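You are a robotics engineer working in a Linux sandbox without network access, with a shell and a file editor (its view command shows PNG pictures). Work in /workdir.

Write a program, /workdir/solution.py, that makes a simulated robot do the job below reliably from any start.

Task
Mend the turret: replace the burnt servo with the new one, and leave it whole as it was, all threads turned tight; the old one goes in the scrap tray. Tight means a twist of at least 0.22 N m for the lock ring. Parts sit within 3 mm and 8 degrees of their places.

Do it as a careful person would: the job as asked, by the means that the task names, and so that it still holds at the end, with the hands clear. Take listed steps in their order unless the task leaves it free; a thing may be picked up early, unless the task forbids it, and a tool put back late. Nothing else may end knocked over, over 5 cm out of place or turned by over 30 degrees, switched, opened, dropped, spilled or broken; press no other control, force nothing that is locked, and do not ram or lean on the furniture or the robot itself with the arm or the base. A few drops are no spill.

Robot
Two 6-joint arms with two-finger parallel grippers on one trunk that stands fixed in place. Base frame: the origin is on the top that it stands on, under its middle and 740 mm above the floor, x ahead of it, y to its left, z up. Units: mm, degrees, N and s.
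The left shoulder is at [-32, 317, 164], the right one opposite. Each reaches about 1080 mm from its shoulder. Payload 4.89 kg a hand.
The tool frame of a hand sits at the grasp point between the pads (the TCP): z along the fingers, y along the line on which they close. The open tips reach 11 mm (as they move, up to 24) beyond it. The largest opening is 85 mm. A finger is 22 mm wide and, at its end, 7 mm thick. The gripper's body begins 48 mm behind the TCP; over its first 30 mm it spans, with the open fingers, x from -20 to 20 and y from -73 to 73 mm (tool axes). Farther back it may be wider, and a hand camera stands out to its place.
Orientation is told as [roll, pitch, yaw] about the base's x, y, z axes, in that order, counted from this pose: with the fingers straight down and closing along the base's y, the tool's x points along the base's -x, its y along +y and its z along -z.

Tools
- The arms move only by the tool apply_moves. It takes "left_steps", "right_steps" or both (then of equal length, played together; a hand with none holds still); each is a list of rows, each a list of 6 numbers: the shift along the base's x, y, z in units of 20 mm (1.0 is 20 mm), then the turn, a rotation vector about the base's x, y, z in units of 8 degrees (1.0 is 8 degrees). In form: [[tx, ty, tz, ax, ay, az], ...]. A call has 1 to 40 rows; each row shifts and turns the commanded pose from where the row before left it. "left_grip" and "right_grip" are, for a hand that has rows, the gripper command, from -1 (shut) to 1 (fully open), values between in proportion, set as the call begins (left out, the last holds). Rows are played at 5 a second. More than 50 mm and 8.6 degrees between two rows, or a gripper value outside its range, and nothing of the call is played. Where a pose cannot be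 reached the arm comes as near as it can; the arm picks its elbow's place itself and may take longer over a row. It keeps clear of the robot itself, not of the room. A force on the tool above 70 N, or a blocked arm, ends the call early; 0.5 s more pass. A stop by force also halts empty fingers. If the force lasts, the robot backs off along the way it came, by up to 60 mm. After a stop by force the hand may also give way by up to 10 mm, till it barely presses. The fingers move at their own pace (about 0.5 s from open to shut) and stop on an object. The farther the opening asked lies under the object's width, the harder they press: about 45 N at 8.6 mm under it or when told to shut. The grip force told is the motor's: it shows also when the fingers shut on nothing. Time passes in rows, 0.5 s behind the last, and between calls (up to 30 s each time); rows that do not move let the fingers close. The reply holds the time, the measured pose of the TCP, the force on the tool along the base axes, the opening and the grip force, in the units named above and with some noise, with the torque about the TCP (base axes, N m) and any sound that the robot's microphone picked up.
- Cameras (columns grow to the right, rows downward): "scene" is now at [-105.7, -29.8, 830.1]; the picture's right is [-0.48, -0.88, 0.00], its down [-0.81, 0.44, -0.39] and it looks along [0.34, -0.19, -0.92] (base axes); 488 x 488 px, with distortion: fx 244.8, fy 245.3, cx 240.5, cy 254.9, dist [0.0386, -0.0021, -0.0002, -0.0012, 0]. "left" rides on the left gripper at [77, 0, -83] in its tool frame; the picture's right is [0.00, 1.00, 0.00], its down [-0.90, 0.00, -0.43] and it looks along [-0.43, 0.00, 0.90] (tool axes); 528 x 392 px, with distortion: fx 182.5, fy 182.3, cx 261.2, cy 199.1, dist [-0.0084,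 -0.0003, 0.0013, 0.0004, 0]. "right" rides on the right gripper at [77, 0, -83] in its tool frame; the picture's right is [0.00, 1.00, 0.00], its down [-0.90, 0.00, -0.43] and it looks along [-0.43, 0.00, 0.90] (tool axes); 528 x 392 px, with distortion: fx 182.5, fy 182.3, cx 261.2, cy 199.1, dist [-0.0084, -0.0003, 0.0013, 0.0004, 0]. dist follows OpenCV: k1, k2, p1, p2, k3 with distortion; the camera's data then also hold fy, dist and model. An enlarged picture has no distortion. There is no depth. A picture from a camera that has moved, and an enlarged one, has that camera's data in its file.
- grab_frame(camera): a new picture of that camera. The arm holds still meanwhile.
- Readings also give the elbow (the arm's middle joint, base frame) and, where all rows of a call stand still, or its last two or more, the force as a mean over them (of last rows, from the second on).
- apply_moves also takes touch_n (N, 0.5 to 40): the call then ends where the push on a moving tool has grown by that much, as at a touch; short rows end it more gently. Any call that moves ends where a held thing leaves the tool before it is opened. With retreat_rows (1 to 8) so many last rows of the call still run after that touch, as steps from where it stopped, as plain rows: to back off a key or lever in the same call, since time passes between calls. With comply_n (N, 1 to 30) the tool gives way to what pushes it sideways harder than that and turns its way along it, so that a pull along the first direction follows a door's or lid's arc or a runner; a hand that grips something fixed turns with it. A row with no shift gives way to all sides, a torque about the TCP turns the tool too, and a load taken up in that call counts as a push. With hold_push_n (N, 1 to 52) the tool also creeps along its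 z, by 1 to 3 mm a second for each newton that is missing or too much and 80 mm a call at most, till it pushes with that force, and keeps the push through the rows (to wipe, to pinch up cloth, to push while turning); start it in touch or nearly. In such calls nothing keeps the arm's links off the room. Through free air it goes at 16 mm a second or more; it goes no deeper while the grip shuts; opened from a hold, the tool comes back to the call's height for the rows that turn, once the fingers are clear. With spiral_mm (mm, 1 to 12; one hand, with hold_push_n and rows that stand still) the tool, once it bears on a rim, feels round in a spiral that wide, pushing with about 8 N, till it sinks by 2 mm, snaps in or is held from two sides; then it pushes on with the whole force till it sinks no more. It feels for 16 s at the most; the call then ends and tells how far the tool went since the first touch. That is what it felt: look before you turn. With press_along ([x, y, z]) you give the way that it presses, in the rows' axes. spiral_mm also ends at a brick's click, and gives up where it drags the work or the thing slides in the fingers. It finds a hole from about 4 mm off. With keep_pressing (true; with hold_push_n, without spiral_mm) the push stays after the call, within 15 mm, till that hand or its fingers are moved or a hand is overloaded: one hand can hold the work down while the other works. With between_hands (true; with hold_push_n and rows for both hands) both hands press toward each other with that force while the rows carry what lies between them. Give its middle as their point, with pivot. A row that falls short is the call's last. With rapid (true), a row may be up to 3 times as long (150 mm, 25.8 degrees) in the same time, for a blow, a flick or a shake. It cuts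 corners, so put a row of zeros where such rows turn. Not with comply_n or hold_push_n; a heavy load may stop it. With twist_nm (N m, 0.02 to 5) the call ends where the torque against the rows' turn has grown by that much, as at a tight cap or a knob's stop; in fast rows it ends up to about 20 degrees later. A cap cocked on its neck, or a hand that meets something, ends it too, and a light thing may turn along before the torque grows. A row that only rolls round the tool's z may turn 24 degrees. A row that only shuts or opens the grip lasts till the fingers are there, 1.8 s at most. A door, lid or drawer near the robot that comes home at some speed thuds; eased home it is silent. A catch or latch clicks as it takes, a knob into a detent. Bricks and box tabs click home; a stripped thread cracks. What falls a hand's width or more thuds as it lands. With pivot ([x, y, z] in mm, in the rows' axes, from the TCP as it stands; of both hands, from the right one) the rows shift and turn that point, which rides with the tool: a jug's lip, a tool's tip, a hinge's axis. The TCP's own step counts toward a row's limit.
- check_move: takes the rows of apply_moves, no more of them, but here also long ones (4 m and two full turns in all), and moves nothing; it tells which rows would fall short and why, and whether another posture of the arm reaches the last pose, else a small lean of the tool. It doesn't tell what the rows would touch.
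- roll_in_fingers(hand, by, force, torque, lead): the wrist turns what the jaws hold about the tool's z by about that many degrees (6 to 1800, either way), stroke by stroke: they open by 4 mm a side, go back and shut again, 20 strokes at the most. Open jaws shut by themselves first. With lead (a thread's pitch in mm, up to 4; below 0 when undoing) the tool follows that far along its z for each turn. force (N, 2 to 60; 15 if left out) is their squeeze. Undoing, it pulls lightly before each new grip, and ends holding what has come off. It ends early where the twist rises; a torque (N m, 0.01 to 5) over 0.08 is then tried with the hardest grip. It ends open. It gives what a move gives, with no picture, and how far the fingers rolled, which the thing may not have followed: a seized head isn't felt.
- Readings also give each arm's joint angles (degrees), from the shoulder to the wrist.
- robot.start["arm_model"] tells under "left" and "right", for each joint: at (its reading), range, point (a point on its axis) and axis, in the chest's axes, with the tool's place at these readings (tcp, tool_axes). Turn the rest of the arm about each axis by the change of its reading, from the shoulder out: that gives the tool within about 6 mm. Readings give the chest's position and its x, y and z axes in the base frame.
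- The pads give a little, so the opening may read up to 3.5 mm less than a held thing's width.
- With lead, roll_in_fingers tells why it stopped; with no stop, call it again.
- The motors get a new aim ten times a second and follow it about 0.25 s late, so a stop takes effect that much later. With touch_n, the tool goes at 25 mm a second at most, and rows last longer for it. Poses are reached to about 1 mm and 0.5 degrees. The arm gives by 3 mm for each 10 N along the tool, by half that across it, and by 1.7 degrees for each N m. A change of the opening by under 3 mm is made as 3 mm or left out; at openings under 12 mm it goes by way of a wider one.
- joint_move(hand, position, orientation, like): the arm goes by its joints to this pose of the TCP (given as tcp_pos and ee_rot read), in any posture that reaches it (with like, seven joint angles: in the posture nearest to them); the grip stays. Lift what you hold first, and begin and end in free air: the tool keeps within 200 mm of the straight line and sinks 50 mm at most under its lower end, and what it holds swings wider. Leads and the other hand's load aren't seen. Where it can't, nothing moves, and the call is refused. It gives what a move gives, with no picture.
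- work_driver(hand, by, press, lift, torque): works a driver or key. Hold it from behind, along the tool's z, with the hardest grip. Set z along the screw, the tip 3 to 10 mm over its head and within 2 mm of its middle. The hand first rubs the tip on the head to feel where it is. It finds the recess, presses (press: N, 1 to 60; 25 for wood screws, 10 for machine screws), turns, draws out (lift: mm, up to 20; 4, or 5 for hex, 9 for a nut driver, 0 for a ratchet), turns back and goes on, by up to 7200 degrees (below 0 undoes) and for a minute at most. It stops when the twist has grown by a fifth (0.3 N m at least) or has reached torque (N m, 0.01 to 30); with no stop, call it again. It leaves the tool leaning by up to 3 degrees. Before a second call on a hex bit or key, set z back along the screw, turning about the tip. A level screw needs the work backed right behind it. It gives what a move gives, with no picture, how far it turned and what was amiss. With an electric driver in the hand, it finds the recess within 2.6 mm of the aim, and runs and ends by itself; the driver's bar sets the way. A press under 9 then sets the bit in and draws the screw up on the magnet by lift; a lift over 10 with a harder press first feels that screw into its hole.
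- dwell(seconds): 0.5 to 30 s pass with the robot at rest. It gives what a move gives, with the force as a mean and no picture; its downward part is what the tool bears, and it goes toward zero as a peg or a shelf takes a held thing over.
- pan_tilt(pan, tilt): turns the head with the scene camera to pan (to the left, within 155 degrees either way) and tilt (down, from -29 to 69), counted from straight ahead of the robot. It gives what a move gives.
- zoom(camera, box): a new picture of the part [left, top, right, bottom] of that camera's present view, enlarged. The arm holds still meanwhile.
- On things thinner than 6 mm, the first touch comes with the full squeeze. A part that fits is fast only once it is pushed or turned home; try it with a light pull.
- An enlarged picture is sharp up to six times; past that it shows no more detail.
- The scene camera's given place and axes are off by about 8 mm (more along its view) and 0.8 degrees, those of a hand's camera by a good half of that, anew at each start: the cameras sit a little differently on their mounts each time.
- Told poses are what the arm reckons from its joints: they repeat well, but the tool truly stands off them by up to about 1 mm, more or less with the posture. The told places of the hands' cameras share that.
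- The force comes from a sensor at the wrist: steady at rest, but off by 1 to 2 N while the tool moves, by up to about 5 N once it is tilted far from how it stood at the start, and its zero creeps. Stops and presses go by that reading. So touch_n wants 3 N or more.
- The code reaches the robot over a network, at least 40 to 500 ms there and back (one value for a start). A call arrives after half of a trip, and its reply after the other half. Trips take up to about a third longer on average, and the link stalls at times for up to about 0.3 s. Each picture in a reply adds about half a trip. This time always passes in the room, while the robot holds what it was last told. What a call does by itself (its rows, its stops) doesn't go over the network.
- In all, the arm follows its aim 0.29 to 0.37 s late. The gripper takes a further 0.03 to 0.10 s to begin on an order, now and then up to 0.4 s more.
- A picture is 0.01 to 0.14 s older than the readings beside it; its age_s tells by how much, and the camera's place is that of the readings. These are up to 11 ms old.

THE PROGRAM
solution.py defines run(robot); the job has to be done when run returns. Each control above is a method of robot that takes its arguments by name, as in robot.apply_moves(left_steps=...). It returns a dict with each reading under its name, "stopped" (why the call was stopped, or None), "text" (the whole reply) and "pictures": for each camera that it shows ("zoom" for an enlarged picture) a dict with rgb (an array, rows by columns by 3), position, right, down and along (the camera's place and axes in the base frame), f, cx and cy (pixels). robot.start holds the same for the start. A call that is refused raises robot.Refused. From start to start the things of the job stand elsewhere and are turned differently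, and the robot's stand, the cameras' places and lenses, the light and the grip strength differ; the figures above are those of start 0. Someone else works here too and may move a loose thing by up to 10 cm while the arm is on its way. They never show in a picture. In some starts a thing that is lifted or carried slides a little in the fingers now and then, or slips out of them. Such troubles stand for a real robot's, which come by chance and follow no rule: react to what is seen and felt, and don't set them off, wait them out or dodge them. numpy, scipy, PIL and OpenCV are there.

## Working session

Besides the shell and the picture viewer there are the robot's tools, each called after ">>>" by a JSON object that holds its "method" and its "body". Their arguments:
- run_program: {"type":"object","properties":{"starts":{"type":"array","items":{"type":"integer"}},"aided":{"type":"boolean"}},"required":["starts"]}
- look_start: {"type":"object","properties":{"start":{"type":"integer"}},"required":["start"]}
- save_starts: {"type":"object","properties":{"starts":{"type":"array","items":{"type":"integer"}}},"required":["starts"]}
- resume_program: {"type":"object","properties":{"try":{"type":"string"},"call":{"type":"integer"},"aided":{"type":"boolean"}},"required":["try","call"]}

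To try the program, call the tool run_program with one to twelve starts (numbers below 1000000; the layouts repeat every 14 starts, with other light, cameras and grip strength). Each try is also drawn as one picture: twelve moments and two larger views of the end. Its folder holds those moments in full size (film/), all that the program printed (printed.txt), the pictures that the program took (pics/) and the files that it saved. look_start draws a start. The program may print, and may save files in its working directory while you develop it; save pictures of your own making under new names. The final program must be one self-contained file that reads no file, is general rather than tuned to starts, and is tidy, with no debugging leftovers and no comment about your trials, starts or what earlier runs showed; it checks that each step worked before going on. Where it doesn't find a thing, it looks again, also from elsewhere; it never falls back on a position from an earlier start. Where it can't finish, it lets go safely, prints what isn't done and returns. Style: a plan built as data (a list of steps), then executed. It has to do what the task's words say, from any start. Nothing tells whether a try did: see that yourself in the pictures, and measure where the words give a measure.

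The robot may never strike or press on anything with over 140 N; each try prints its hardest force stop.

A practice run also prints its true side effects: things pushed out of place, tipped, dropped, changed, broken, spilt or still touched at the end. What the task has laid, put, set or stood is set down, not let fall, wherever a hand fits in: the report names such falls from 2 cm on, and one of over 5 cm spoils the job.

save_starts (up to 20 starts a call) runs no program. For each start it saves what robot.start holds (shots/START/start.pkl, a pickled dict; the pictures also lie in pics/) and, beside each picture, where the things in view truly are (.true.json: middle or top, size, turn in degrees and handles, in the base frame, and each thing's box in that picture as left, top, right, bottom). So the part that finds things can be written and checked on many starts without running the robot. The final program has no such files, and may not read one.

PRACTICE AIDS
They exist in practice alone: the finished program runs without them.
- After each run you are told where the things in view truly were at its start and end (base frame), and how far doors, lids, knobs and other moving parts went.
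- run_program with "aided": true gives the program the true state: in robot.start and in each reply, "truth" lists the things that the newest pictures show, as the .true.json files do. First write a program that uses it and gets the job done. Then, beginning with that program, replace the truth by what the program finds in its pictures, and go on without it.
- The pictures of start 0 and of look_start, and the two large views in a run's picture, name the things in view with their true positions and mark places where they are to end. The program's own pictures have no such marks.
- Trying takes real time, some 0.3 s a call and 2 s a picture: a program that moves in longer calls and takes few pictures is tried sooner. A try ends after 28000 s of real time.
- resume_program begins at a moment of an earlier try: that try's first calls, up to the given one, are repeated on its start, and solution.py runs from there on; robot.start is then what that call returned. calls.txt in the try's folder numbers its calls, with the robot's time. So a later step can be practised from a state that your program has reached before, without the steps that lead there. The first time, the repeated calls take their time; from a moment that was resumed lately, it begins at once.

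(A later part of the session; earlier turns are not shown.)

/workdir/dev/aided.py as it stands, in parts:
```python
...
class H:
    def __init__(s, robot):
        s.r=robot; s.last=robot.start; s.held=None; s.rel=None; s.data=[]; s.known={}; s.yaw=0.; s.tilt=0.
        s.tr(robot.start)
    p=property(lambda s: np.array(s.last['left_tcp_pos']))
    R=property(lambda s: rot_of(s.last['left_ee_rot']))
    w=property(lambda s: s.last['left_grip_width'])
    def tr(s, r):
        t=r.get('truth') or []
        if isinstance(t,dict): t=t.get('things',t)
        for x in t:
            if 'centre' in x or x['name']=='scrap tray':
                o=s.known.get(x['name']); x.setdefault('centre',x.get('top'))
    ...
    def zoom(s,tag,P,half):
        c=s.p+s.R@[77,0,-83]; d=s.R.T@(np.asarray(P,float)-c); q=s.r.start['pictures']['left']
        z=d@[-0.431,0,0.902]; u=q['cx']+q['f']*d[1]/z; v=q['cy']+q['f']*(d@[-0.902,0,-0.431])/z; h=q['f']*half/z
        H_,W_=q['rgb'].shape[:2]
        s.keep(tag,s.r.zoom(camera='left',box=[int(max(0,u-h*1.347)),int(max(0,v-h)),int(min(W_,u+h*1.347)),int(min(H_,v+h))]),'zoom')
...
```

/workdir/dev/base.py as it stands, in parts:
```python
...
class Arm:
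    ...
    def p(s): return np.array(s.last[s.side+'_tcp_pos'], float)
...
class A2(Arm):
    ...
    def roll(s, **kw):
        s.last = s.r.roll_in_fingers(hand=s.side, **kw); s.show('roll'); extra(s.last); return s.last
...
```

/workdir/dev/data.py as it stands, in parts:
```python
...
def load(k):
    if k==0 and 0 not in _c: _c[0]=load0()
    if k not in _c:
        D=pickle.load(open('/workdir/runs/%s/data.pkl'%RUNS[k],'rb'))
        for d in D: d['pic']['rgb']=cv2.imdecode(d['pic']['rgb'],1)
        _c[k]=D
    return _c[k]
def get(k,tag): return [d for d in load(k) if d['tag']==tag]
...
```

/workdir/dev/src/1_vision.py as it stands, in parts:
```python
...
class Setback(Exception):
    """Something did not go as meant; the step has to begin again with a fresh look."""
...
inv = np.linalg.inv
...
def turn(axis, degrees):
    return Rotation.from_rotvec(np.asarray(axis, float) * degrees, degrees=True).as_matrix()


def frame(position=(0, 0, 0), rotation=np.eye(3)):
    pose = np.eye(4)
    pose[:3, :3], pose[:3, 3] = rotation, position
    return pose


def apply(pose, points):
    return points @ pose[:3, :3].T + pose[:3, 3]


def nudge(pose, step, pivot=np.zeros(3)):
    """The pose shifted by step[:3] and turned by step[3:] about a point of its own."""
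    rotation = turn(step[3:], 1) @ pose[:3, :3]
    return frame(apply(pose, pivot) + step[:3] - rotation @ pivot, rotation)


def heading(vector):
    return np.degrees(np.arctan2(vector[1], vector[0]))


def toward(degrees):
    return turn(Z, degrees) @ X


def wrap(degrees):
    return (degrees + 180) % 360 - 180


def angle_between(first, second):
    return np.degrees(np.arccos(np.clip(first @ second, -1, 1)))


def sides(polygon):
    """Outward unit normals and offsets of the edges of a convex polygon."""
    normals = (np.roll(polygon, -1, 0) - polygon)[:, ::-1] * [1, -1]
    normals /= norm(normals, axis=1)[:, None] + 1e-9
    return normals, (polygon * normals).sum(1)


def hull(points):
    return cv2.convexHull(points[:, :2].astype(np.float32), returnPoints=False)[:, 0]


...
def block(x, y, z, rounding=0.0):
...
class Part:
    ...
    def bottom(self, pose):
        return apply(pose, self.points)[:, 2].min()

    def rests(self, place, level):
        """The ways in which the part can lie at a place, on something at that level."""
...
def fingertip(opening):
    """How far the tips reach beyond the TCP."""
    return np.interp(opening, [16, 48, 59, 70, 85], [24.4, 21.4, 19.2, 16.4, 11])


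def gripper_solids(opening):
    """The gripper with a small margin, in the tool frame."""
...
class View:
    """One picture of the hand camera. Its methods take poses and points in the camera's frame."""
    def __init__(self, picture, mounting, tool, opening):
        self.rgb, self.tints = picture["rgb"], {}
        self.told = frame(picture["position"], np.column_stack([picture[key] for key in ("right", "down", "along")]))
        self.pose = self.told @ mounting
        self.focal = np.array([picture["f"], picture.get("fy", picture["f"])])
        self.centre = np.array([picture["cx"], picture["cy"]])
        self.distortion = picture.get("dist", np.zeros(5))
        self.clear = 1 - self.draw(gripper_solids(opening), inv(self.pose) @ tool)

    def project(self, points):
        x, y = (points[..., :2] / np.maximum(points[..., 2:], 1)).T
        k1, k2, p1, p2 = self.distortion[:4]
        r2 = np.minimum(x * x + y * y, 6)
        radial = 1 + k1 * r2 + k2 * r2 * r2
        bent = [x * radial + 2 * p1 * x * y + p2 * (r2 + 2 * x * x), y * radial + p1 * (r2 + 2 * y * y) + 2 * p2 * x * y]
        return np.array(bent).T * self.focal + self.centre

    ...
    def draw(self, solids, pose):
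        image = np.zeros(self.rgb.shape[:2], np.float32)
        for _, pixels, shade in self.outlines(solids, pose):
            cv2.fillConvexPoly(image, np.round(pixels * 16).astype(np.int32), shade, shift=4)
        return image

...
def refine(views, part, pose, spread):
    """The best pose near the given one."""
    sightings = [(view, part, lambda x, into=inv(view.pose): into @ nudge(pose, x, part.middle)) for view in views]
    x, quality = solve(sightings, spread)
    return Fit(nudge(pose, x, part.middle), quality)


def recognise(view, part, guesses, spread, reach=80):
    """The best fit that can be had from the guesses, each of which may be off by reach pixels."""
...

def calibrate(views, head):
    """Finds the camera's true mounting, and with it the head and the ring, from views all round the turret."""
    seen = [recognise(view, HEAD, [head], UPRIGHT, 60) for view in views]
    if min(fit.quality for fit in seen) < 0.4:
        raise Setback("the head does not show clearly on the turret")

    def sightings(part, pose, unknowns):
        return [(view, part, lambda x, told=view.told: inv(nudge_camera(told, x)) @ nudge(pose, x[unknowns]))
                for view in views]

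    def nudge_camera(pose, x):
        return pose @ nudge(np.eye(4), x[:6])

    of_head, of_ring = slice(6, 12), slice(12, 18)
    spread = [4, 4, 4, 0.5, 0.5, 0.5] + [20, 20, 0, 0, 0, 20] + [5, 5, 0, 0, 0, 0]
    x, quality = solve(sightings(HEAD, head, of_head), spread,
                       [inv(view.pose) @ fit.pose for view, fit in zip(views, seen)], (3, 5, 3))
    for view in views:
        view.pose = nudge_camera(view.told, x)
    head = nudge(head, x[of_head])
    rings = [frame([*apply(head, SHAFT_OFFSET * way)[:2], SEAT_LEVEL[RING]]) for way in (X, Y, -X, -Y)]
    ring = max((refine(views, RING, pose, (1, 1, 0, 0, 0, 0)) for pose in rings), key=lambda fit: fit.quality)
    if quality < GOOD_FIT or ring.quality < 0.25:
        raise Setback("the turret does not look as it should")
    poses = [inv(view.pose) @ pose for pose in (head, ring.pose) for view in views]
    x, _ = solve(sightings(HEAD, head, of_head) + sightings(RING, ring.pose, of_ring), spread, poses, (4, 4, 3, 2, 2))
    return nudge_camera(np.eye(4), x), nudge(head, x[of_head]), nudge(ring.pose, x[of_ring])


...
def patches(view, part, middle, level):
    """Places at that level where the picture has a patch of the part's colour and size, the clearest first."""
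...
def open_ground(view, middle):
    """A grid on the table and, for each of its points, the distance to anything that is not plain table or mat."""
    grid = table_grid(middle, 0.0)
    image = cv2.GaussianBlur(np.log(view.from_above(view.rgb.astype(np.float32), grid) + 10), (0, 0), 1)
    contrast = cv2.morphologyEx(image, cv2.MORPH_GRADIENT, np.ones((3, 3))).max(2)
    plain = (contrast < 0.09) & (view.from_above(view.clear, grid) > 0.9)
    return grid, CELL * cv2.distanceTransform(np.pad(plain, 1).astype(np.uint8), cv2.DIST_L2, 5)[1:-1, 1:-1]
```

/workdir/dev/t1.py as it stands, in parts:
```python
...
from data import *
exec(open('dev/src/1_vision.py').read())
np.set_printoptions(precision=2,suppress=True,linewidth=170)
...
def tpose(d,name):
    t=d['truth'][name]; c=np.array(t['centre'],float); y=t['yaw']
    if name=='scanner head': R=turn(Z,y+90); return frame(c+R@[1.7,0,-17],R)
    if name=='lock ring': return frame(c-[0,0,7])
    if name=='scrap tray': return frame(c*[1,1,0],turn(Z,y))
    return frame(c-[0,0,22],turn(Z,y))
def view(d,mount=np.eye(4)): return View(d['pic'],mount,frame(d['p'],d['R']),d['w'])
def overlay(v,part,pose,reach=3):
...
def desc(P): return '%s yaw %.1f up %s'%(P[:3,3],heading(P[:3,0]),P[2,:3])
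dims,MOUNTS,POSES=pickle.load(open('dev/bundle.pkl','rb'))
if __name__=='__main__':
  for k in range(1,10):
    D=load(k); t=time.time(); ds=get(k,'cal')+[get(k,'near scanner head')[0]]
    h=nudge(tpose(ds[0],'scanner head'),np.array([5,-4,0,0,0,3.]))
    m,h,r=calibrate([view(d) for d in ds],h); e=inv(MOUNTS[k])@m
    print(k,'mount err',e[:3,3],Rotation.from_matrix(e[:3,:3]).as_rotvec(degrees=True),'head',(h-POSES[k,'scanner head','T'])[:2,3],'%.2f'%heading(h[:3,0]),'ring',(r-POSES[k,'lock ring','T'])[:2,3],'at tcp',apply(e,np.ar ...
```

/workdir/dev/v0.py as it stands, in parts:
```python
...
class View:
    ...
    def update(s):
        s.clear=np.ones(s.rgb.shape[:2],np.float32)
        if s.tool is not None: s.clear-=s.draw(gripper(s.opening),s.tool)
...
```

```bash
cd /workdir; cat > /tmp/a.py <<'E'
import sys; sys.path.insert(0,'dev')
from t1 import *
for k in (3,5):
    for d in load(k)[2:]:
        if d['tag'].split()[0] in('cal','above','shut','near','over'): 
            v=view(d); print(k,d['tag'],d['R'].T@(v.told[:3,3]-d['p'])-[77,0,-83],Rotation.from_matrix(d['R'].T@v.told[:3,:3]@np.array([[0,1,0],[-.902,0,-.431],[-.431,0,.902]])).as_rotvec(degrees=True),d['pic']['age_s'])
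E
python3 /tmp/a.py
```

```text
3 cal [-0.9  0.7 -0.6] [ 0.02 -0.03  0.05] 0.032
3 cal [ 0.64 -0.2  -0.37] [-0.02  0.08  0.08] 0.049
3 cal [-0.95 -0.79 -0.87] [0.08 0.07 0.05] 0.017
3 over scanner head [-1.19 -0.81 -0.66] [0.11 0.09 0.02] 0.028
3 near scanner head [-0.9  -0.91 -0.54] [0.1  0.08 0.03] 0.04
3 shut scanner head [-0.91 -1.02 -0.84] [0.03 0.09 0.03] 0.033
3 shut lock ring [ 0.61 -0.49 -0.74] [-0.06  0.09  0.03] 0.025
3 shut burnt servo [-1.15  0.58 -0.97] [ 0.06 -0.02  0.09] 0.044
3 over new servo [-1.31  0.43 -0.83] [0.13 0.   0.09] 0.03
3 near new servo [-1.35 -0.22 -0.63] [0.02 0.   0.11] 0.019
3 shut new servo [-1.12  0.06 -0.37] [ 0.1  -0.02  0.08] 0.028
3 above new servo [ 0.8  -0.34 -0.8 ] [-0.06  0.08  0.03] 0.031
3 over lock ring [-0.55 -1.31 -0.63] [0.04 0.06 0.05] 0.03
3 near lock ring [-0.55 -0.91 -0.63] [0.04 0.05 0.04] 0.038
3 shut lock ring [-1.   -1.01 -0.84] [0.03 0.14 0.05] 0.027
3 above lock ring [ 0.97 -1.01 -0.97] [-0.07  0.09  0.04] 0.017
3 over scanner head [-0.61 -1.14 -0.23] [-0.06  0.07 -0.02] 0.026
3 near scanner head [-0.74 -0.57 -1.04] [0.05 0.07 0.06] 0.017
3 shut scanner head [-0.74 -0.67 -0.94] [0.06 0.11 0.05] 0.044
3 above scanner head [-0.51 -1.01 -0.73] [-0.01  0.08  0.05] 0.049
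5 cal [ 0.25 -0.89 -0.33] [-0.03  0.17 -0.07] 0.1
5 cal [-0.56  0.74 -0.6 ] [-0.02 -0.04  0.07] 0.099
5 cal [ 0.65  0.51 -0.83] [-0.06 -0.03 -0.04] 0.107
5 over scanner head [ 0.75  0.56 -0.97] [-0.07  0.09  0.06] 0.115
5 near scanner head [ 0.65  0.55 -0.33] [-0.08 -0.    0.06] 0.106
5 shut scanner head [ 0.85  0.75 -0.63] [-0.05  0.06  0.07] 0.108
5 shut lock ring [-0.6  1.1 -0.6] [ 0.04 -0.02  0.04] 0.114
5 shut burnt servo [ 0.34 -0.69 -0.69] [-0.04  0.12 -0.01] 0.087
5 over new servo [ 0.89 -0.83 -0.53] [-0.12  0.11  0.06] 0.109
5 near new servo [ 0.53 -0.51 -1.08] [-0.09  0.1   0.08] 0.102
5 shut new servo [ 0.37 -0.16 -0.69] [-0.09  0.05  0.05] 0.098
5 above new servo [ 0.18 -0.77 -0.86] [0.04 0.2  0.06] 0.096
5 over lock ring [ 0.35  0.37 -0.74] [-0.12  0.01  0.06] 0.105
5 near lock ring [ 0.74  0.7  -0.69] [-0.1  -0.02  0.07] 0.116
5 over lock ring [ 0.9   0.54 -0.63] [-0.2   0.    0.08] 0.117
5 near lock ring [ 0.56  0.74 -0.61] [-0.12 -0.    0.01] 0.101
5 shut lock ring [ 0.75  0.33 -0.64] [-0.14  0.01  0.  ] 0.087
5 above lock ring [-0.74  1.01 -0.54] [ 0.   -0.09  0.05] 0.096
5 over scanner head [ 0.75  0.37 -0.27] [-0.14 -0.   -0.04] 0.096
5 near scanner head [ 0.61  0.64 -0.47] [-0.07  0.01  0.05] 0.113
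5 shut scanner head [ 0.65  0.61 -0.47] [-0.14 -0.    0.05] 0.098
5 above scanner head [ 0.95  0.41 -0.77] [-0.15 -0.01  0.03] 0.107
```

```bash
cd /workdir; python3 - <<'E'
import pickle,numpy as np
from scipy.spatial.transform import Rotation as Rot
np.set_printoptions(precision=2,suppress=True)
for k in (0,1,2,3,5,8):
    s=pickle.load(open(f'shots/{k}/start.pkl','rb'))
    for a in('left',):
        R=Rot.from_euler('xyz',s[a+'_ee_rot'],degrees=True).as_matrix()@np.diag([-1,1,-1.]); p=s['pictures'][a]
        print(k,a,R.T@(p['position']-np.array(s[a+'_tcp_pos'])),R.T@p['along'],np.array(s['arm_model'][a]['tcp'])+s['chest position']-s[a+'_tcp_pos'])
s=open('dev/src/1_vision.py').read()
s=s.replace('''        self.rgb, self.tints = picture["rgb"], {}
        self.told = frame(picture["position"], np.column_stack([picture[key] for key in ("right", "down", "along")]))
        self.pose = self.told @ mounting
''','''        self.rgb, self.tints = picture["rgb"], {}
        self.tool, self.pose = tool, tool @ mounting
''').replace("self.draw(gripper_solids(opening), inv(self.pose) @ tool)","self.draw(gripper_solids(opening), inv(mounting))")
s=s.replace("def calibrate(views, head):","def calibrate(views, mounting, head):")
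s=s.replace('''        return [(view, part, lambda x, told=view.told: inv(nudge_camera(told, x)) @ nudge(pose, x[unknowns]))
                for view in views]

    def nudge_camera(pose, x):
        return pose @ nudge(np.eye(4), x[:6])
''','''        return [(view, part, lambda x, tool=view.tool: inv(tool @ nudge(mounting, x[:6])) @ nudge(pose, x[unknowns]))
                for view in views]
''').replace("view.pose = nudge_camera(view.told, x)","view.pose = view.tool @ nudge(mounting, x[:6])").replace("return nudge_camera(np.eye(4), x),","return nudge(mounting, x[:6]),")
open('dev/src/1_vision.py','w').write(s)
s=open('dev/t1.py').read()
s=s.replace("def view(d,mount=np.eye(4)):","NOM=frame([77,0,-83.5],Rotation.from_matrix(np.array([[0,1,0],[-.902,0,-.431],[-.431,0,.902]]).T).as_matrix())\ndef view(d,mount=NOM):")
s=s[:s.index("dims,MOUNTS")]+'''
if __name__=='__main__':
  M={}
  for k in range(1,10):
    D=load(k); t=time.time(); ds=get(k,'cal')+[get(k,'near scanner head')[0]]
    h=nudge(tpose(ds[0],'scanner head'),np.array([5,-4,0,0,0,3.]))
    m,h,r=calibrate([view(d) for d in ds],NOM,h); M[k]=m
    print(k,'mount',m[:3,3],Rotation.from_matrix(m[:3,:3]@NOM[:3,:3].T).as_rotvec(degrees=True),'head',h[:2,3],'%.2f'%heading(h[:3,0]),'ring',r[:2,3],'%.1fs'%(time.time()-t))
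  pickle.dump(M,open('dev/mounts.pkl','wb'))
else: MOUNTS=pickle.load(open('dev/mounts.pkl','rb'))
'''
open('dev/t1.py','w').write(s)
E
python3 dev/t1.py; python3 dev/t2.py
```

```text
0 left [ 76.     0.23 -83.8 ] [-0.43 -0.    0.9 ] [ 0.  -0.1  0.1]
1 left [ 75.95   0.57 -83.83] [-0.43 -0.    0.9 ] [0.2 0.  0.2]
2 left [ 76.8   0.8 -83.7] [-0.43  0.    0.9 ] [0.2 0.  0.2]
3 left [ 76.1   -0.87 -83.9 ] [-0.43 -0.    0.9 ] [ 0.  -0.4  0.3]
5 left [ 77.9   0.3 -83.7] [-0.43  0.    0.9 ] [-0.1  0.   0.1]
8 left [ 77.65  -0.1  -83.46] [-0.43  0.    0.9 ] [ 0.2 -0.   0.1]
1 mount [ 75.14   3.87 -85.49] [ 0.12  0.34 -0.59] head [ 285.36 -313.21] 0.14 ring [ 285.25 -305.36] 1.8s
2 mount [ 78.44  -1.09 -79.34] [-0.1   0.74 -0.19] head [ 235.01 -312.92] -0.05 ring [ 234.64 -305.  ] 1.8s
3 mount [ 81.7    2.04 -80.56] [0.37 0.01 0.14] head [ 235.36 -313.05] 0.04 ring [ 235.08 -305.17] 1.8s
4 mount [ 76.82   4.34 -92.26] [ 0.61 -0.21 -0.23] head [ 235.21 -313.18] 0.11 ring [ 235.01 -305.33] 1.8s
5 mount [ 78.76  -1.53 -86.15] [0.16 0.15 0.24] head [ 234.84 -313.01] -0.03 ring [ 234.67 -305.1 ] 1.7s
6 mount [ 75.37   2.66 -88.05] [-0.12  0.63 -0.05] head [ 235.21 -312.66] -0.08 ring [ 235.22 -304.61] 2.2s
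7 mount [ 74.52   0.03 -84.4 ] [-0.02  0.1   0.25] head [ 235.35 -313.05] -0.02 ring [ 235.05 -305.19] 2.3s
8 mount [ 79.36   2.32 -86.61] [-0.17  0.25  0.65] head [ 235.42 -312.42] -0.31 ring [ 235.33 -304.55] 2.3s
9 mount [ 75.75   0.83 -77.12] [ 0.21 -0.16 -0.02] head [ 235.27 -313.05] -0.17 ring [ 235.11 -305.08] 2.3s
new s 1 q 0.96 0.90 z 0.7(2.0) side +1 x0 -1.43 | x  0.22 z -0.38 p -0.5 q 0.79; x  1.09 z -1.50 p -0.3 q 0.91; (tz -1.3) | x  0.18 z -0.38 p -0.5 q 0.77; x  1.40 z -1.81 p  0.0 q 0.86; (tz -1.1) |
new s 2 q 0.98 0.88 z 1.7(2.0) side +1 x0 -1.06 | x -0.00 z -0.06 p  0.1 q 0.92; x -0.01 z -0.04 p  0.1 q 0.92; (tz -0.3) | x -0.02 z  4.79 p  0.2 q 0.75; x  0.69 z  4.05 p  0.8 q 0.88; (tz 4.7) |
new s 3 q 0.93 0.88 z 1.6(2.0) side +1 x0 -0.05 | x -0.15 z -0.10 p  0.2 q 0.88; x -0.33 z  0.15 p  0.3 q 0.91; (tz -0.4) | x -0.07 z -0.08 p  0.2 q 0.84; x -0.32 z  0.23 p  0.3 q 0.87; (tz -0.5) |
new s 5 q 0.92 0.89 z 1.5(2.0) side -1 x0 2.04 | x  0.06 z -0.30 p  0.3 q 0.83; x  0.06 z -0.26 p  0.7 q 0.85; (tz -0.5) | x  0.07 z -0.23 p  0.5 q 0.89; x -0.10 z  0.22 p  2.0 q 0.87; (tz -0.0) |
new s 6 q 0.84 0.80 z -0.2(2.0) side -1 x0 -0.44 | x -0.02 z -0.20 p  0.2 q 0.74; x -0.43 z  0.50 p  0.8 q 0.80; (tz -2.2) | x  0.09 z -0.16 p  0.9 q 0.82; x -0.42 z  0.85 p  2.2 q 0.87; (tz -2.4) |
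new s 7 q 0.84 0.74 z 0.6(2.0) side -1 x0 -1.53 | x -0.00 z -0.86 p  0.2 q 0.76; x -0.53 z -0.04 p  1.0 q 0.78; (tz -1.4) | x  0.04 z -0.65 p  0.8 q 0.78; x -0.67 z  0.49 p  2.3 q 0.81; (tz -1.7) |
new s 8 q 0.95 0.94 z 1.8(2.0) side +1 x0 -0.09 | x  0.08 z -0.40 p -0.1 q 0.92; x  0.25 z -0.65 p -0.2 q 0.93; (tz -0.2) | x  0.07 z -0.24 p  0.1 q 0.83; x  0.34 z -0.57 p  0.2 q 0.79; (tz -0.0) |
scann 1 q 0.90 0.94 z 0.5(0.0) side -1 x0 0.54 | x  0.14 z -0.24 p -0.3 q 0.98; x  0.17 z -0.29 p -0.3 q 0.97; (tz 0.5) | x  0.06 z -0.18 p -0.4 q 0.95; x  0.08 z -0.20 p -0.5 q 0.95; (tz -0.1) |
scann 2 q 0.92 0.94 z 0.0(0.0) side -1 x0 -0.41 | x  0.11 z -0.29 p -0.2 q 0.95; x  0.13 z -0.31 p -0.2 q 0.95; (tz 0.0) | x  0.04 z -0.20 p -0.1 q 0.95; x  0.05 z -0.22 p -0.2 q 0.96; (tz -0.5) |
scann 3 q 0.94 0.95 z -0.3(0.0) side -1 x0 -0.19 | x -0.07 z -0.11 p  0.3 q 0.89; x -0.10 z -0.06 p  0.4 q 0.88; (tz -0.3) | x -0.10 z -0.13 p  0.2 q 0.88; x -0.14 z -0.08 p  0.2 q 0.88; (tz -0.6) |
scann 5 q 0.93 0.96 z 0.0(0.0) side -1 x0 0.14 | x  0.19 z -0.23 p  0.1 q 0.97; x  0.21 z -0.24 p  0.1 q 0.97; (tz 0.0) | x  0.12 z -0.15 p  0.0 q 0.96; x  0.16 z -0.20 p  0.0 q 0.96; (tz -0.4) |
scann 6 q 0.90 0.90 z -0.8(0.0) side -1 x0 -0.35 | x -0.02 z -0.14 p -0.3 q 0.94; x -0.02 z -0.14 p -0.3 q 0.94; (tz -0.8) | x -0.08 z -0.08 p -0.4 q 0.94; x -0.09 z -0.07 p -0.4 q 0.94; (tz -0.9) |
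scann 7 q 0.91 0.93 z 0.1(0.0) side -1 x0 -1.27 | x  0.22 z -0.29 p -0.1 q 0.93; x  0.29 z -0.40 p -0.2 q 0.92; (tz 0.1) | x  0.17 z -0.25 p -0.2 q 0.94; x  0.22 z -0.31 p -0.2 q 0.93; (tz -0.4) |
scann 8 q 0.90 0.88 z 0.2(0.0) side -1 x0 -0.10 | x  0.05 z -0.31 p -0.2 q 0.95; x  0.06 z -0.33 p -0.3 q 0.95; (tz 0.2) | x  0.02 z -0.30 p -0.3 q 0.95; x  0.03 z -0.30 p -0.3 q 0.95; (tz -0.1) |
lock  1 q 0.91 0.91 z 0.5(0.0) side -1 x0 0.71 | x -0.14 z  0.15 p -0.6 q 0.91; x -0.20 z  0.24 p -0.6 q 0.91; (tz 0.5) | x -0.14 z  0.24 p -1.0 q 0.84; x -0.33 z  0.51 p -1.3 q 0.80; (tz -0.1) |
lock  2 q 0.92 0.90 z -0.2(0.0) side -1 x0 0.18 | x -0.20 z  0.23 p -0.3 q 0.90; x -0.31 z  0.37 p -0.4 q 0.91; (tz -0.2) | x  0.04 z -0.21 p -1.0 q 0.80; x -0.01 z -0.12 p -1.1 q 0.78; (tz 0.1) |
lock  3 q 0.89 0.89 z -0.3(0.0) side -1 x0 0.08 | x -0.14 z  0.08 p -0.1 q 0.95; x -0.20 z  0.15 p -0.1 q 0.94; (tz -0.3) | x -0.02 z  0.02 p -0.4 q 0.90; x -0.05 z  0.06 p -0.5 q 0.89; (tz -0.2) |
lock  5 q 0.93 0.85 z 0.0(0.0) side -1 x0 1.72 | x -0.13 z -0.09 p  0.0 q 0.93; x -0.23 z  0.05 p -0.1 q 0.92; (tz 0.0) | x  0.02 z -0.16 p -0.3 q 0.86; x -0.01 z -0.13 p -0.3 q 0.85; (tz 0.2) |
lock  6 q 0.90 0.77 z -1.3(0.0) side -1 x0 -0.03 | x -0.06 z -0.26 p -0.1 q 0.92; x -0.07 z -0.24 p -0.2 q 0.92; (tz -1.3) | x  0.05 z -0.30 p -0.8 q 0.83; x -0.02 z -0.19 p -1.1 q 0.82; (tz -1.0) |
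lock  7 q 0.90 0.85 z -0.1(0.0) side -1 x0 0.67 | x -0.35 z  0.06 p -0.1 q 0.92; x -0.48 z  0.24 p -0.2 q 0.93; (tz -0.1) | x -0.26 z  0.04 p -0.8 q 0.81; x -0.42 z  0.30 p -1.2 q 0.82; (tz -0.4) |
lock  8 q 0.92 0.90 z 0.2(0.0) side -1 x0 0.40 | x -0.17 z  0.21 p -0.3 q 0.92; x -0.29 z  0.37 p -0.4 q 0.92; (tz 0.2) | x -0.07 z  0.13 p -0.4 q 0.79; x -0.19 z  0.29 p -0.7 q 0.81; (tz 0.3) |
```

```bash
cd /workdir; cat > dev/src/2_arm.py <<'E'


# ---------------------------------------------------------------- an arm

HAND_DOWN = np.diag([-1.0, 1.0, -1.0])
STILL = [0.0] * 6
WIDEST, WRIST_LIMIT = 85.0, 162.0


def tool_pose(position, yaw, tilt=0.0, roll=0.0):
    """tilt is about the line on which the fingers close; below 0 it lowers the camera's side."""
    return frame(position, Rotation.from_euler("xyz", [roll, tilt, yaw], degrees=True).as_matrix() @ HAND_DOWN)


def tool_angles(tool):
    """yaw, tilt and roll of a tool pose."""
    return Rotation.from_matrix(tool[:3, :3] @ HAND_DOWN).as_euler("xyz", degrees=True)[::-1]


def at_height(pose, height):
    return frame((height - pose[2, 3]) * Z) @ pose


def rows_through(poses):
    return [[*(after[:3, 3] - before[:3, 3]) / 20,
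             *Rotation.from_matrix(after[:3, :3] @ before[:3, :3].T).as_rotvec(degrees=True) / 8]
            for before, after in zip(poses, poses[1:])]


class Arm:
    def __init__(self, robot, side):
        self.robot, self.side, self.reading = robot, side, dict(robot.start)
        self.base = (np.array(robot.start["arm_model"][side]["point"][0]) + robot.start["chest position"]) * [1, 1, 0]
        self.held_width = None

    def read(self, name):
        return np.array(self.reading[f"{self.side}_{name}"], float)

    @property
    def pose(self):
        return tool_pose(self.read("tcp_pos"), *self.read("ee_rot")[::-1])

    @property
    def opening(self):
        return float(self.read("grip_width"))

    @property
    def wrist(self):
        return self.read("joint angles")[-1]

    def swing_to(self, position):
        return wrap(heading(position - self.base) - heading(self.read("tcp_pos") - self.base))

    def wrist_at(self, tool):
        """About where the last joint will stand at a tool pose."""
        return wrap(self.wrist + tool_angles(tool)[0] - tool_angles(self.pose)[0] - self.swing_to(tool[:3, 3]))

    def yaw_for(self, position, wrist):
        return tool_angles(self.pose)[0] + wrist - self.wrist + self.swing_to(position)

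    def way_to(self, tool, pace):
        """Poses along a straight line, at most pace apart, turning the way that the wrist allows."""
        start, angles = self.read("tcp_pos"), tool_angles(self.pose)
        shift, change = tool[:3, 3] - start, tool_angles(tool) - angles
        change[0] = self.yaw_for(tool[:3, 3], self.wrist_at(tool)) - angles[0]
        count = int(max(norm(shift) / pace, abs(change).sum() / 8)) + 1
        return [tool_pose(start + share * shift, *(angles + share * change)) for share in np.linspace(0, 1, count + 1)]

    def reaches(self, *tools):
        if max(abs(self.wrist_at(tool)) for tool in tools) > WRIST_LIMIT:
            return False
        way = self.way_to(at_height(tools[0], max(tools[0][2, 3], self.pose[2, 3])), 40)
        rows = rows_through([way[0], way[len(way) // 2], way[-1], *tools])
        return "fall short" not in self.robot.check_move(**{f"{self.side}_steps": rows})["text"]

    def play(self, rows, opening=None, **options):
        """Plays rows, and tells whether a force or a twist ended them. A load that is gone is a setback."""
        if opening is not None:
            options[f"{self.side}_grip"] = min(opening, WIDEST) / WIDEST * 2 - 1
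        for first in range(0, len(rows), 40):
            self.reading.update(self.robot.apply_moves(**{f"{self.side}_steps": rows[first:first + 40]}, **options))
            if self.reading["stopped"]:
                break
        stopped = self.reading["stopped"] or ""
        if "left the tool" in stopped:
            self.reading.update(self.robot.apply_moves(**{f"{self.side}_steps": [STILL] * 3}))
        if self.held_width and self.opening < 0.6 * self.held_width:
            self.held_width = None
            raise Setback("the part slipped out of the fingers")
        return bool(stopped) and "left the tool" not in stopped

    def move(self, tool, pace=30.0, within=2.0, opening=None):
        for _ in range(4):
            if self.play(rows_through(self.way_to(tool, pace)) + [STILL], opening):
                raise Setback("the arm met something on its way")
            miss = norm(self.pose[:3, 3] - tool[:3, 3]) + 30 * norm(self.pose[:3, :3] - tool[:3, :3])
            if miss < within:
                return
        if miss > 5:
            raise Setback("a pose is out of reach")

    def rise_to(self, height, pace=20.0):
        if self.pose[2, 3] < height - 2:
            self.move(at_height(self.pose, height), pace, within=4)

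    def travel(self, tool, pace=30.0, **options):
        """Up to the pose's height if need be, then across."""
        self.rise_to(tool[2, 3])
        self.move(tool, pace, **options)

    def feel(self, rise, force, pace=1.5):
        """Moves slowly up or down, and tells whether it met that force."""
        count = int(abs(rise) / pace) + 1
        return self.play([[0, 0, rise / count / 20, 0, 0, 0]] * count, touch_n=force)

    def spin(self, degrees, rise=0.0, pace=12.0, **options):
        """Turns the upright tool about its own axis."""
        count = int(abs(degrees) / pace) + 1
        return self.play([[0, 0, rise / count / 20, 0, 0, degrees / count / 8]] * count + [STILL] * 2, **options)

    def open_to(self, opening):
        self.held_width = None
        self.play([STILL] * 3, opening)

    def close_on(self, width):
        self.play([STILL] * 4, 0.0)
        if abs(self.opening - width) > 4.5:
            raise Setback("the fingers did not close on the part as they should")
        self.held_width = self.opening

    def swing_back(self):
        """Swings round its base to behind the robot, stretching out so that its elbow leaves the table's side."""
        self.rise_to(295)
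        start, yaw, joint = self.read("tcp_pos") - self.base, tool_angles(self.pose)[0], self.read("joint angles")[0]
        way = []
        for share in np.linspace(0, 1, 41):
            angle = share * (-164 - joint)
            radius = np.interp(share, [1 / 3, 1], [norm(start[:2]), 640])
            way.append(tool_pose(self.base + radius * toward(heading(start) + angle) + start[2] * Z, yaw + angle))
        if self.play(rows_through(way)) or self.read("joint angles")[0] > -140:
            raise Setback("the idle arm did not get out of the way")
E
cat > dev/src/3_job.py <<'E'


# ---------------------------------------------------------------- the job

Grasp = namedtuple("Grasp", "yaw tilt then_tilt", defaults=(None,))
HOVER = 125.0  # TCP height at which empty fingers pass over everything on the table
LOOKOUTS = [((70, 60, 290), 0), ((20, 140, 290), -90), ((130, 170, 290), 0), ((70, 0, 290), 70), ((100, 330, 330), 0)]
STROKE, RING_OPENING, TIGHT, TIGHT_ENOUGH = 264.0, 69.0, 0.45, 0.32


def is_upright(pose):
    return angle_between(pose[:3, 2], Z) < 6


def agree(part, first, second, distance, degrees):
    axes = [2] if part is RING else [0, 2]
    return (norm(part.centre(first) - part.centre(second)) < distance
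            and all(angle_between(first[:3, axis], second[:3, axis]) < degrees for axis in axes))


def width_across(part, pose, yaw):
    return np.ptp(apply(pose, part.points) @ toward(yaw + 90))


def grasp_pose(part, pose, grasp):
    """The tool pose with the pads on the part and the tips clear of what it lies on, also once it is turned over."""
    plain = is_upright(pose) and grasp.tilt == 0
    centre = apply(pose, part.neck if plain else part.middle)
    ends = [(grasp.tilt, centre[2] - part.bottom(pose))]
    if grasp.then_tilt is not None:
        turned = frame(rotation=turn(toward(grasp.yaw + 90), grasp.then_tilt - grasp.tilt)) @ pose
        ends.append((grasp.then_tilt, part.centre(turned)[2] - part.bottom(turned)))
    depth = min(8, *((height - 2.5 - 11 * abs(toward(tilt)[1])) / toward(tilt)[0] for tilt, height in ends))
    tool = tool_pose(centre, grasp.yaw, grasp.tilt)
    return tool @ frame((depth - fingertip(width_across(part, pose, grasp.yaw))) * Z)


class Job:
    def __init__(self, robot):
        self.robot, self.arm, self.idle_arm = robot, Arm(robot, "left"), Arm(robot, "right")
        picture, gaze = robot.start["pictures"]["left"], robot.start["pictures"]["scene"]
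        camera = frame(picture["position"], np.column_stack([picture[key] for key in ("right", "down", "along")]))
        self.mounting = inv(self.arm.pose) @ camera
        self.mounting[:3, :3] = Rotation.from_matrix(self.mounting[:3, :3]).as_matrix()
        self.lens = View(picture, self.mounting, self.arm.pose, self.arm.opening)
        self.middle = gaze["position"] - gaze["along"] * gaze["position"][2] / gaze["along"][2]
        self.where = {}  # the poses of the things that lie still, as last seen
        self.seats = {}  # the poses in which the parts belong on the turret
        self.last_place = {}
        self.blocked = []  # tool poses that the fingers could not get down to
        self.held = self.in_hand = self.held_tilt = None

    # ---- looking

    def view_of(self, reply, name):
        self.arm.reading.update(reply)
        return View(reply["pictures"][name], self.mounting, self.arm.pose, self.arm.opening)

    def wide_view(self):
        return self.view_of(self.robot.grab_frame(camera=self.arm.side), self.arm.side)

    def close_view(self, part, place):
        point = apply(inv(self.arm.pose @ self.mounting), place)
        size = np.array(self.lens.clear.shape[::-1])
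        box = size * min(1, self.lens.focal[1] * (part.size + 44) / max(point[2], 1) / size[1])
        corner = np.clip(self.lens.project(point) - box / 2, 0, size - box)
        box = [int(value) for value in (*corner, *(corner + box))]
        return self.view_of(self.robot.zoom(camera=self.arm.side, box=box), "zoom")

    def go_to_lookout(self, offset, yaw):
        tool = tool_pose(self.middle + offset, yaw)
        if not self.arm.reaches(tool):
            return False
        self.arm.rise_to(200)
        self.arm.move(tool, within=8)
        return True

    def likely_places(self, part, level, move_first=False):
        """Yields places where the part may be: as seen from here, then from one lookout after the other."""
        near = self.last_place.get(part, self.middle)
        for lookout in [None] * (not move_first) + LOOKOUTS:
            if lookout is None or self.go_to_lookout(*lookout):
                places = [place for place in patches(self.wide_view(), part, self.middle, level)
                          if 250 < norm(place - self.arm.base) < 1020]
                yield from sorted(places[:12], key=lambda place: norm(place - near))[:5]

    def levels_at(self, part, place):
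        """The levels on which the part may be lying at a place."""
        on_turret = part is not TRAY and norm((place - self.middle)[:2]) < 60
        return [MAT_LEVEL / 2] + [SEAT_LEVEL.get(part, SEAT_LEVEL[NEW]), BOSS_TOP] * int(on_turret)

    def sight(self, part, place, levels):
        """Looks closely at a place. Returns the view, and the part's pose or None."""
        view = self.close_view(part, place)
        guesses = [pose for level in levels for pose in part.rests(place, level)]
        fit = recognise(view, part, guesses, ON_A_LEVEL)
        if fit.quality < GOOD_FIT + 0.1:
            askew = recognise(view, part, guesses, ANYHOW)
            if askew.quality > fit.quality + 0.12 and -6 < part.bottom(askew.pose) < 75:
                fit = askew
        return view, fit.pose if fit.quality >= GOOD_FIT else None

    def note(self, part, pose):
        self.where[part], self.last_place[part] = pose, part.centre(pose)
        return pose

    def locate(self, part):
        """The part's pose as last seen; if there is none, it is searched for."""
        if part in self.where:
            return self.where[part]
        for place in self.likely_places(part, 15.0):
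            others = [other.centre(pose) for other, pose in self.where.items() if other.colour == part.colour]
            if all(norm((place - other)[:2]) > 20 for other in others):
                _, pose = self.sight(part, place, self.levels_at(part, place))
                if pose is not None:
                    return self.note(part, pose)
        raise Setback(f"the {part.name} is nowhere to be seen")

    def still_there(self, part):
        """Looks at the part where it is thought to be. Returns the view, or None if the part lies otherwise."""
        expected = self.where.pop(part)
        view, pose = self.sight(part, part.centre(expected), [part.bottom(expected)])
        if pose is not None:
            self.note(part, pose)
            if part in (BURNT, TRAY):
                expected = min((nudge(expected, np.array([0, 0, 0, *expected[:3, 2] * half])) for half in (0, 180)),
                               key=lambda other: norm(other - pose))
            if agree(part, expected, pose, 8, 10):
                return view
        return None

    def sits_in_place(self, part):
        """Looks from two sides whether the part is down on its seat."""
        seat, views = self.seats[part], []
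        self.arm.rise_to(HOVER)
        yaw = tool_angles(self.arm.pose)[0]
        for ahead in (-10, 50):
            self.arm.move(tool_pose([*(seat[:3, 3] + ahead * toward(yaw))[:2], HOVER], yaw))
            views.append(self.close_view(part, part.centre(seat)))
        fit = max((refine(views, part, frame(rise * Z) @ seat, (1, 1, 20, 1, 1, 2)) for rise in (0, 6, 12)),
                  key=lambda fit: fit.quality)
        self.where.pop(part, None)
        if fit.quality >= GOOD_FIT - 0.1:
            self.note(part, fit.pose)
        return part in self.where and agree(part, seat, fit.pose, 2.5, 6)

    def feel_in_hand(self):
        """Measures how far the held part has slid in the fingers."""
        part, pose = self.held, self.arm.pose @ self.in_hand
        view = self.close_view(part, part.centre(pose))
        fit = max((refine([view], part, frame(-slide * Z) @ pose, (0.5, 0.5, 8, 1, 1, 0.3)) for slide in (0, 4, 8)),
                  key=lambda fit: fit.quality)
        if fit.quality < GOOD_FIT - 0.1 or not is_upright(fit.pose):
            raise Setback(f"the {part.name} has shifted in the fingers")
        pose = frame(part.centre(fit.pose) - part.centre(pose)) @ pose
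        self.in_hand = inv(view.tool) @ pose

    # ---- room

    def obstacles(self, leave_out=None):
        """Footprints, as edge normals and offsets, and heights of what stands on the table."""
        for part, pose in self.where.items():
            for solid in part.solids if part is not leave_out else []:
                points = apply(pose, solid.points)
                if len(hull(points)) > 2:
                    yield *sides(points[hull(points), :2]), points[:, 2].max()

    def room_at(self, points, leave_out=None):
        """How far each point is from everything that stands on the table."""
        return np.min([np.maximum((points[..., :2] @ normals.T - offsets).max(-1), points[..., 2] - top)
                       for normals, offsets, top in self.obstacles(leave_out)], axis=0)

    def free_spot(self, to_tumble=False):
        """A plain, level place near the turret, well within reach. To tumble a part, the camera needs room too."""
        for lookout in LOOKOUTS:
            if not self.go_to_lookout(*lookout):
                continue
            grid, room = open_ground(self.wide_view(), self.middle)
            room = np.minimum(room, self.room_at(grid))
            if to_tumble:
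                camera_side = np.round(-110 * toward(self.tumble_yaw(self.middle))[:2] / CELL).astype(int)
                room = np.minimum(room, np.roll(room, -camera_side, (0, 1)) + 25)
            handy = ((abs(norm(grid - self.arm.base, axis=2) - 630) < 210)
                     & (norm(grid - self.idle_arm.base, axis=2) > 240) & (room > 42))
            if handy.any():
                merit = np.minimum(room, 66) - 0.1 * norm(grid - self.middle, axis=2)
                return grid[handy][merit[handy].argmax()]
        raise Setback("there is no free place on the table")

    def tumble_yaw(self, spot):
        """With this yaw the hand leans across the arm, so that the wrist stays well above the table."""
        return heading(spot - self.arm.base) - 90

    # ---- taking and putting

    def choose_grasp(self, part, grasps, then=lambda grasp: 0):
        """The grasp within reach that has most room and least tilt. then tells what it costs later on."""
        pose = self.where[part]

        def cost(grasp):
            tool, width = grasp_pose(part, pose, grasp), width_across(part, pose, grasp.yaw)
            points = np.vstack([solid.points for solid in gripper_solids(width + 14)]
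                               + [block((55, 100), (-25, 25), (-105, -65))])
            room = self.room_at(apply(tool, points), part).min()
            tried = sum(agree(HEAD, tool, other, 15, 20) for other in self.blocked)
            return (3 * max(0, 6 - room) + abs(grasp.tilt) + 60 * tried + then(grasp)
                    + abs(self.arm.wrist_at(tool)) / 60 + 2 * (tool @ self.mounting - tool)[0, 3] / 77)

        for grasp in sorted(grasps, key=cost):
            tool = grasp_pose(part, pose, grasp)
            if self.arm.reaches(at_height(tool, HOVER), tool):
                return grasp
        raise Setback(f"the {part.name} is out of reach")

    def ways_to_grasp(self, part):
        pose = self.where[part]
        if part is RING and abs(pose[2, 2]) > 0.9:
            yaws = range(0, 360, 30)
        else:
            axes = [pose[:3, 1]] if is_upright(pose) else [axis for axis in pose[:3, :3].T if abs(axis[2]) < 0.5]
            if part is RING:
                axes = [np.cross(pose[:3, 2], Z)]
            axes = axes or [min(pose[:3, :3].T, key=lambda axis: abs(axis[2]))]
            yaws = [heading(axis) + side for axis in axes for side in (-90, 90)]
        return [Grasp(yaw, tilt) for yaw in yaws for tilt in (0, -12, 12, -22, 22, -30, 32, 42)]

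    def pick(self, part, grasp, look=True):
        """Takes the part, after looking at it from above and once more with the fingers beside it."""
        pose = self.where[part]
        width = width_across(part, pose, grasp.yaw)
        hover = at_height(grasp_pose(part, pose, grasp), max(HOVER, part.centre(pose)[2] + 65))
        if look:
            ahead = frame(45 * toward(grasp.yaw)) @ hover
            self.arm.travel(ahead if grasp.tilt <= 0 and self.arm.reaches(ahead) else hover, opening=width + 16)
            from_above = self.still_there(part)
            if from_above is None:
                raise Setback(f"the {part.name} lies otherwise than it did")
            grasp = grasp._replace(yaw=grasp.yaw + self.turned_since(part, pose, grasp))
            pose = self.where[part]
        tool = grasp_pose(part, pose, grasp)
        self.arm.travel(at_height(tool, hover[2, 3]), opening=width + 16)
        self.lower_fingers(part, tool)
        if look:
            beside = self.close_view(part, part.centre(pose))
            fit = refine([from_above, beside], part, pose, UPRIGHT if np.max(abs(pose[2, :3])) > 0.9999 else ANYHOW)
            if refine([beside], part, fit.pose, (0.3,) * 6).quality < GOOD_FIT - 0.15:
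                del self.where[part]
                raise Setback(f"the {part.name} is no longer between the fingers")
            pose = fit.pose
            tool = grasp_pose(part, pose, grasp)
            if norm(tool[:3, 3] - self.arm.pose[:3, 3]) > 1.5:
                self.arm.move(tool, 3)
        del self.where[part]
        self.arm.close_on(width_across(part, pose, grasp.yaw))
        self.hold(part, pose, grasp.tilt)

    def turned_since(self, part, before, grasp):
        """How far the part's sides that the grasp closes on have turned since it had that pose."""
        if part is RING and abs(before[2, 2]) > 0.9:
            return 0.0
        across = self.where[part][:3, :3] @ before[:3, :3].T @ toward(grasp.yaw + 90)
        return 0.0 if abs(across[2]) > 0.5 else wrap(2 * (heading(across) - grasp.yaw - 90)) / 2

    def lower_fingers(self, part, tool):
        """Brings the open fingers down beside the part, feeling for anything in their way."""
        top = apply(self.where[part], part.points)[:, 2].max()
        self.arm.move(at_height(tool, min(self.arm.pose[2, 3], max(top + 32, tool[2, 3]))), 20, within=1)
        if self.arm.feel(tool[2, 3] - self.arm.pose[2, 3], 7, pace=4) and self.arm.pose[2, 3] > tool[2, 3] + 3:
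            self.blocked.append(tool)
            del self.where[part]
            raise Setback(f"something is in the fingers' way beside the {part.name}")
        self.arm.play([STILL])

    def hold(self, part, pose, tilt):
        """Notes how the part sits in the fingers, which have centred it and turned it to lie flat on the pads."""
        relative = inv(self.arm.pose) @ pose
        if part is not RING:
            axis = max(relative[:3, :3].T, key=lambda axis: abs(axis[1]))
            flat = Rotation.align_vectors([Y], [axis * np.sign(axis[1])])[0].as_rotvec(degrees=True)
            relative = nudge(relative, np.array([0, 0, 0, *flat]), part.middle)
        across = apply(relative, part.points)[:, 1]
        self.held, self.held_tilt = part, tilt
        self.in_hand = frame(-(across.max() + across.min()) / 2 * Y) @ relative

    def carry_over(self, tool):
        """Lifts the held part clear of all that is near its way, and carries it to above a tool pose."""
        part, ends = self.held, [self.arm.pose, tool]
        way = np.linspace(*(part.centre(end @ self.in_hand)[:2] for end in ends), 12)
        level = 14 + max([6] + [top for normals, offsets, top in self.obstacles()
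                                if (way @ normals.T - offsets).max(1).min() < 100])
        height = level + max(end[2, 3] - part.bottom(end @ self.in_hand) for end in ends)
        self.arm.rise_to(height, 10)
        self.arm.move(at_height(tool, max(height, tool[2, 3] + 16)), 20)

    def resting_pose(self, spot, level, yaws, tilt):
        """A tool pose within reach at which the held part rests on a spot."""
        for yaw in yaws:
            tool = tool_pose(np.zeros(3), yaw, tilt)
            pose = tool @ self.in_hand
            tool = frame([*(spot - self.held.centre(pose))[:2], level - self.held.bottom(pose)]) @ tool
            if self.arm.reaches(at_height(tool, tool[2, 3] + 60), tool):
                return tool
        raise Setback(f"the place for the {self.held.name} is out of reach")

    def set_down(self, tool):
        """Lowers the held part till it stands, lets go, and looks how it lies."""
        part = self.held
        self.arm.move(at_height(tool, tool[2, 3] + 16), 15)
        if not self.arm.feel(-24, 4):
            raise Setback(f"the {part.name} found nothing to stand on")
        pose = tool @ self.in_hand
        self.let_go()
        self.arm.rise_to(HOVER)
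        self.note(part, pose)
        self.still_there(part)
        self.locate(part)

    def put_on(self, spot, yaws=(0, -45, 45, -90, 90, -135, 180), tilt=None):
        tool = self.resting_pose(spot, MAT_LEVEL / 2, yaws, self.held_tilt if tilt is None else tilt)
        self.carry_over(tool)
        self.set_down(tool)

    def let_go(self):
        self.last_place[self.held] = self.held.centre(self.arm.pose @ self.in_hand)
        self.held = None
        self.arm.open_to(self.arm.opening + 14)

    def tumble(self, part):
        """Turns a part that has fallen over by a quarter turn toward upright, at a place with room for that."""
        pose = self.where[part]
        axis = np.cross(pose[:3, 2], Z)
        if pose[2, 2] < -0.9:
            axis = pose[:3, 0 if part is NEW else 1]
        turned = frame(rotation=turn(axis / norm(axis), 90)) @ pose
        rises = part.centre(turned)[2] - part.bottom(turned) > part.centre(pose)[2] - part.bottom(pose)
        tilts, yaw = ((-30, 60), heading(axis) - 90) if rises else ((60, -30), heading(axis) + 90)
        del self.where[part]
        spot = self.free_spot(to_tumble=True, taken_by=(part, pose))
E
echo
```

```text
(no output)
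```

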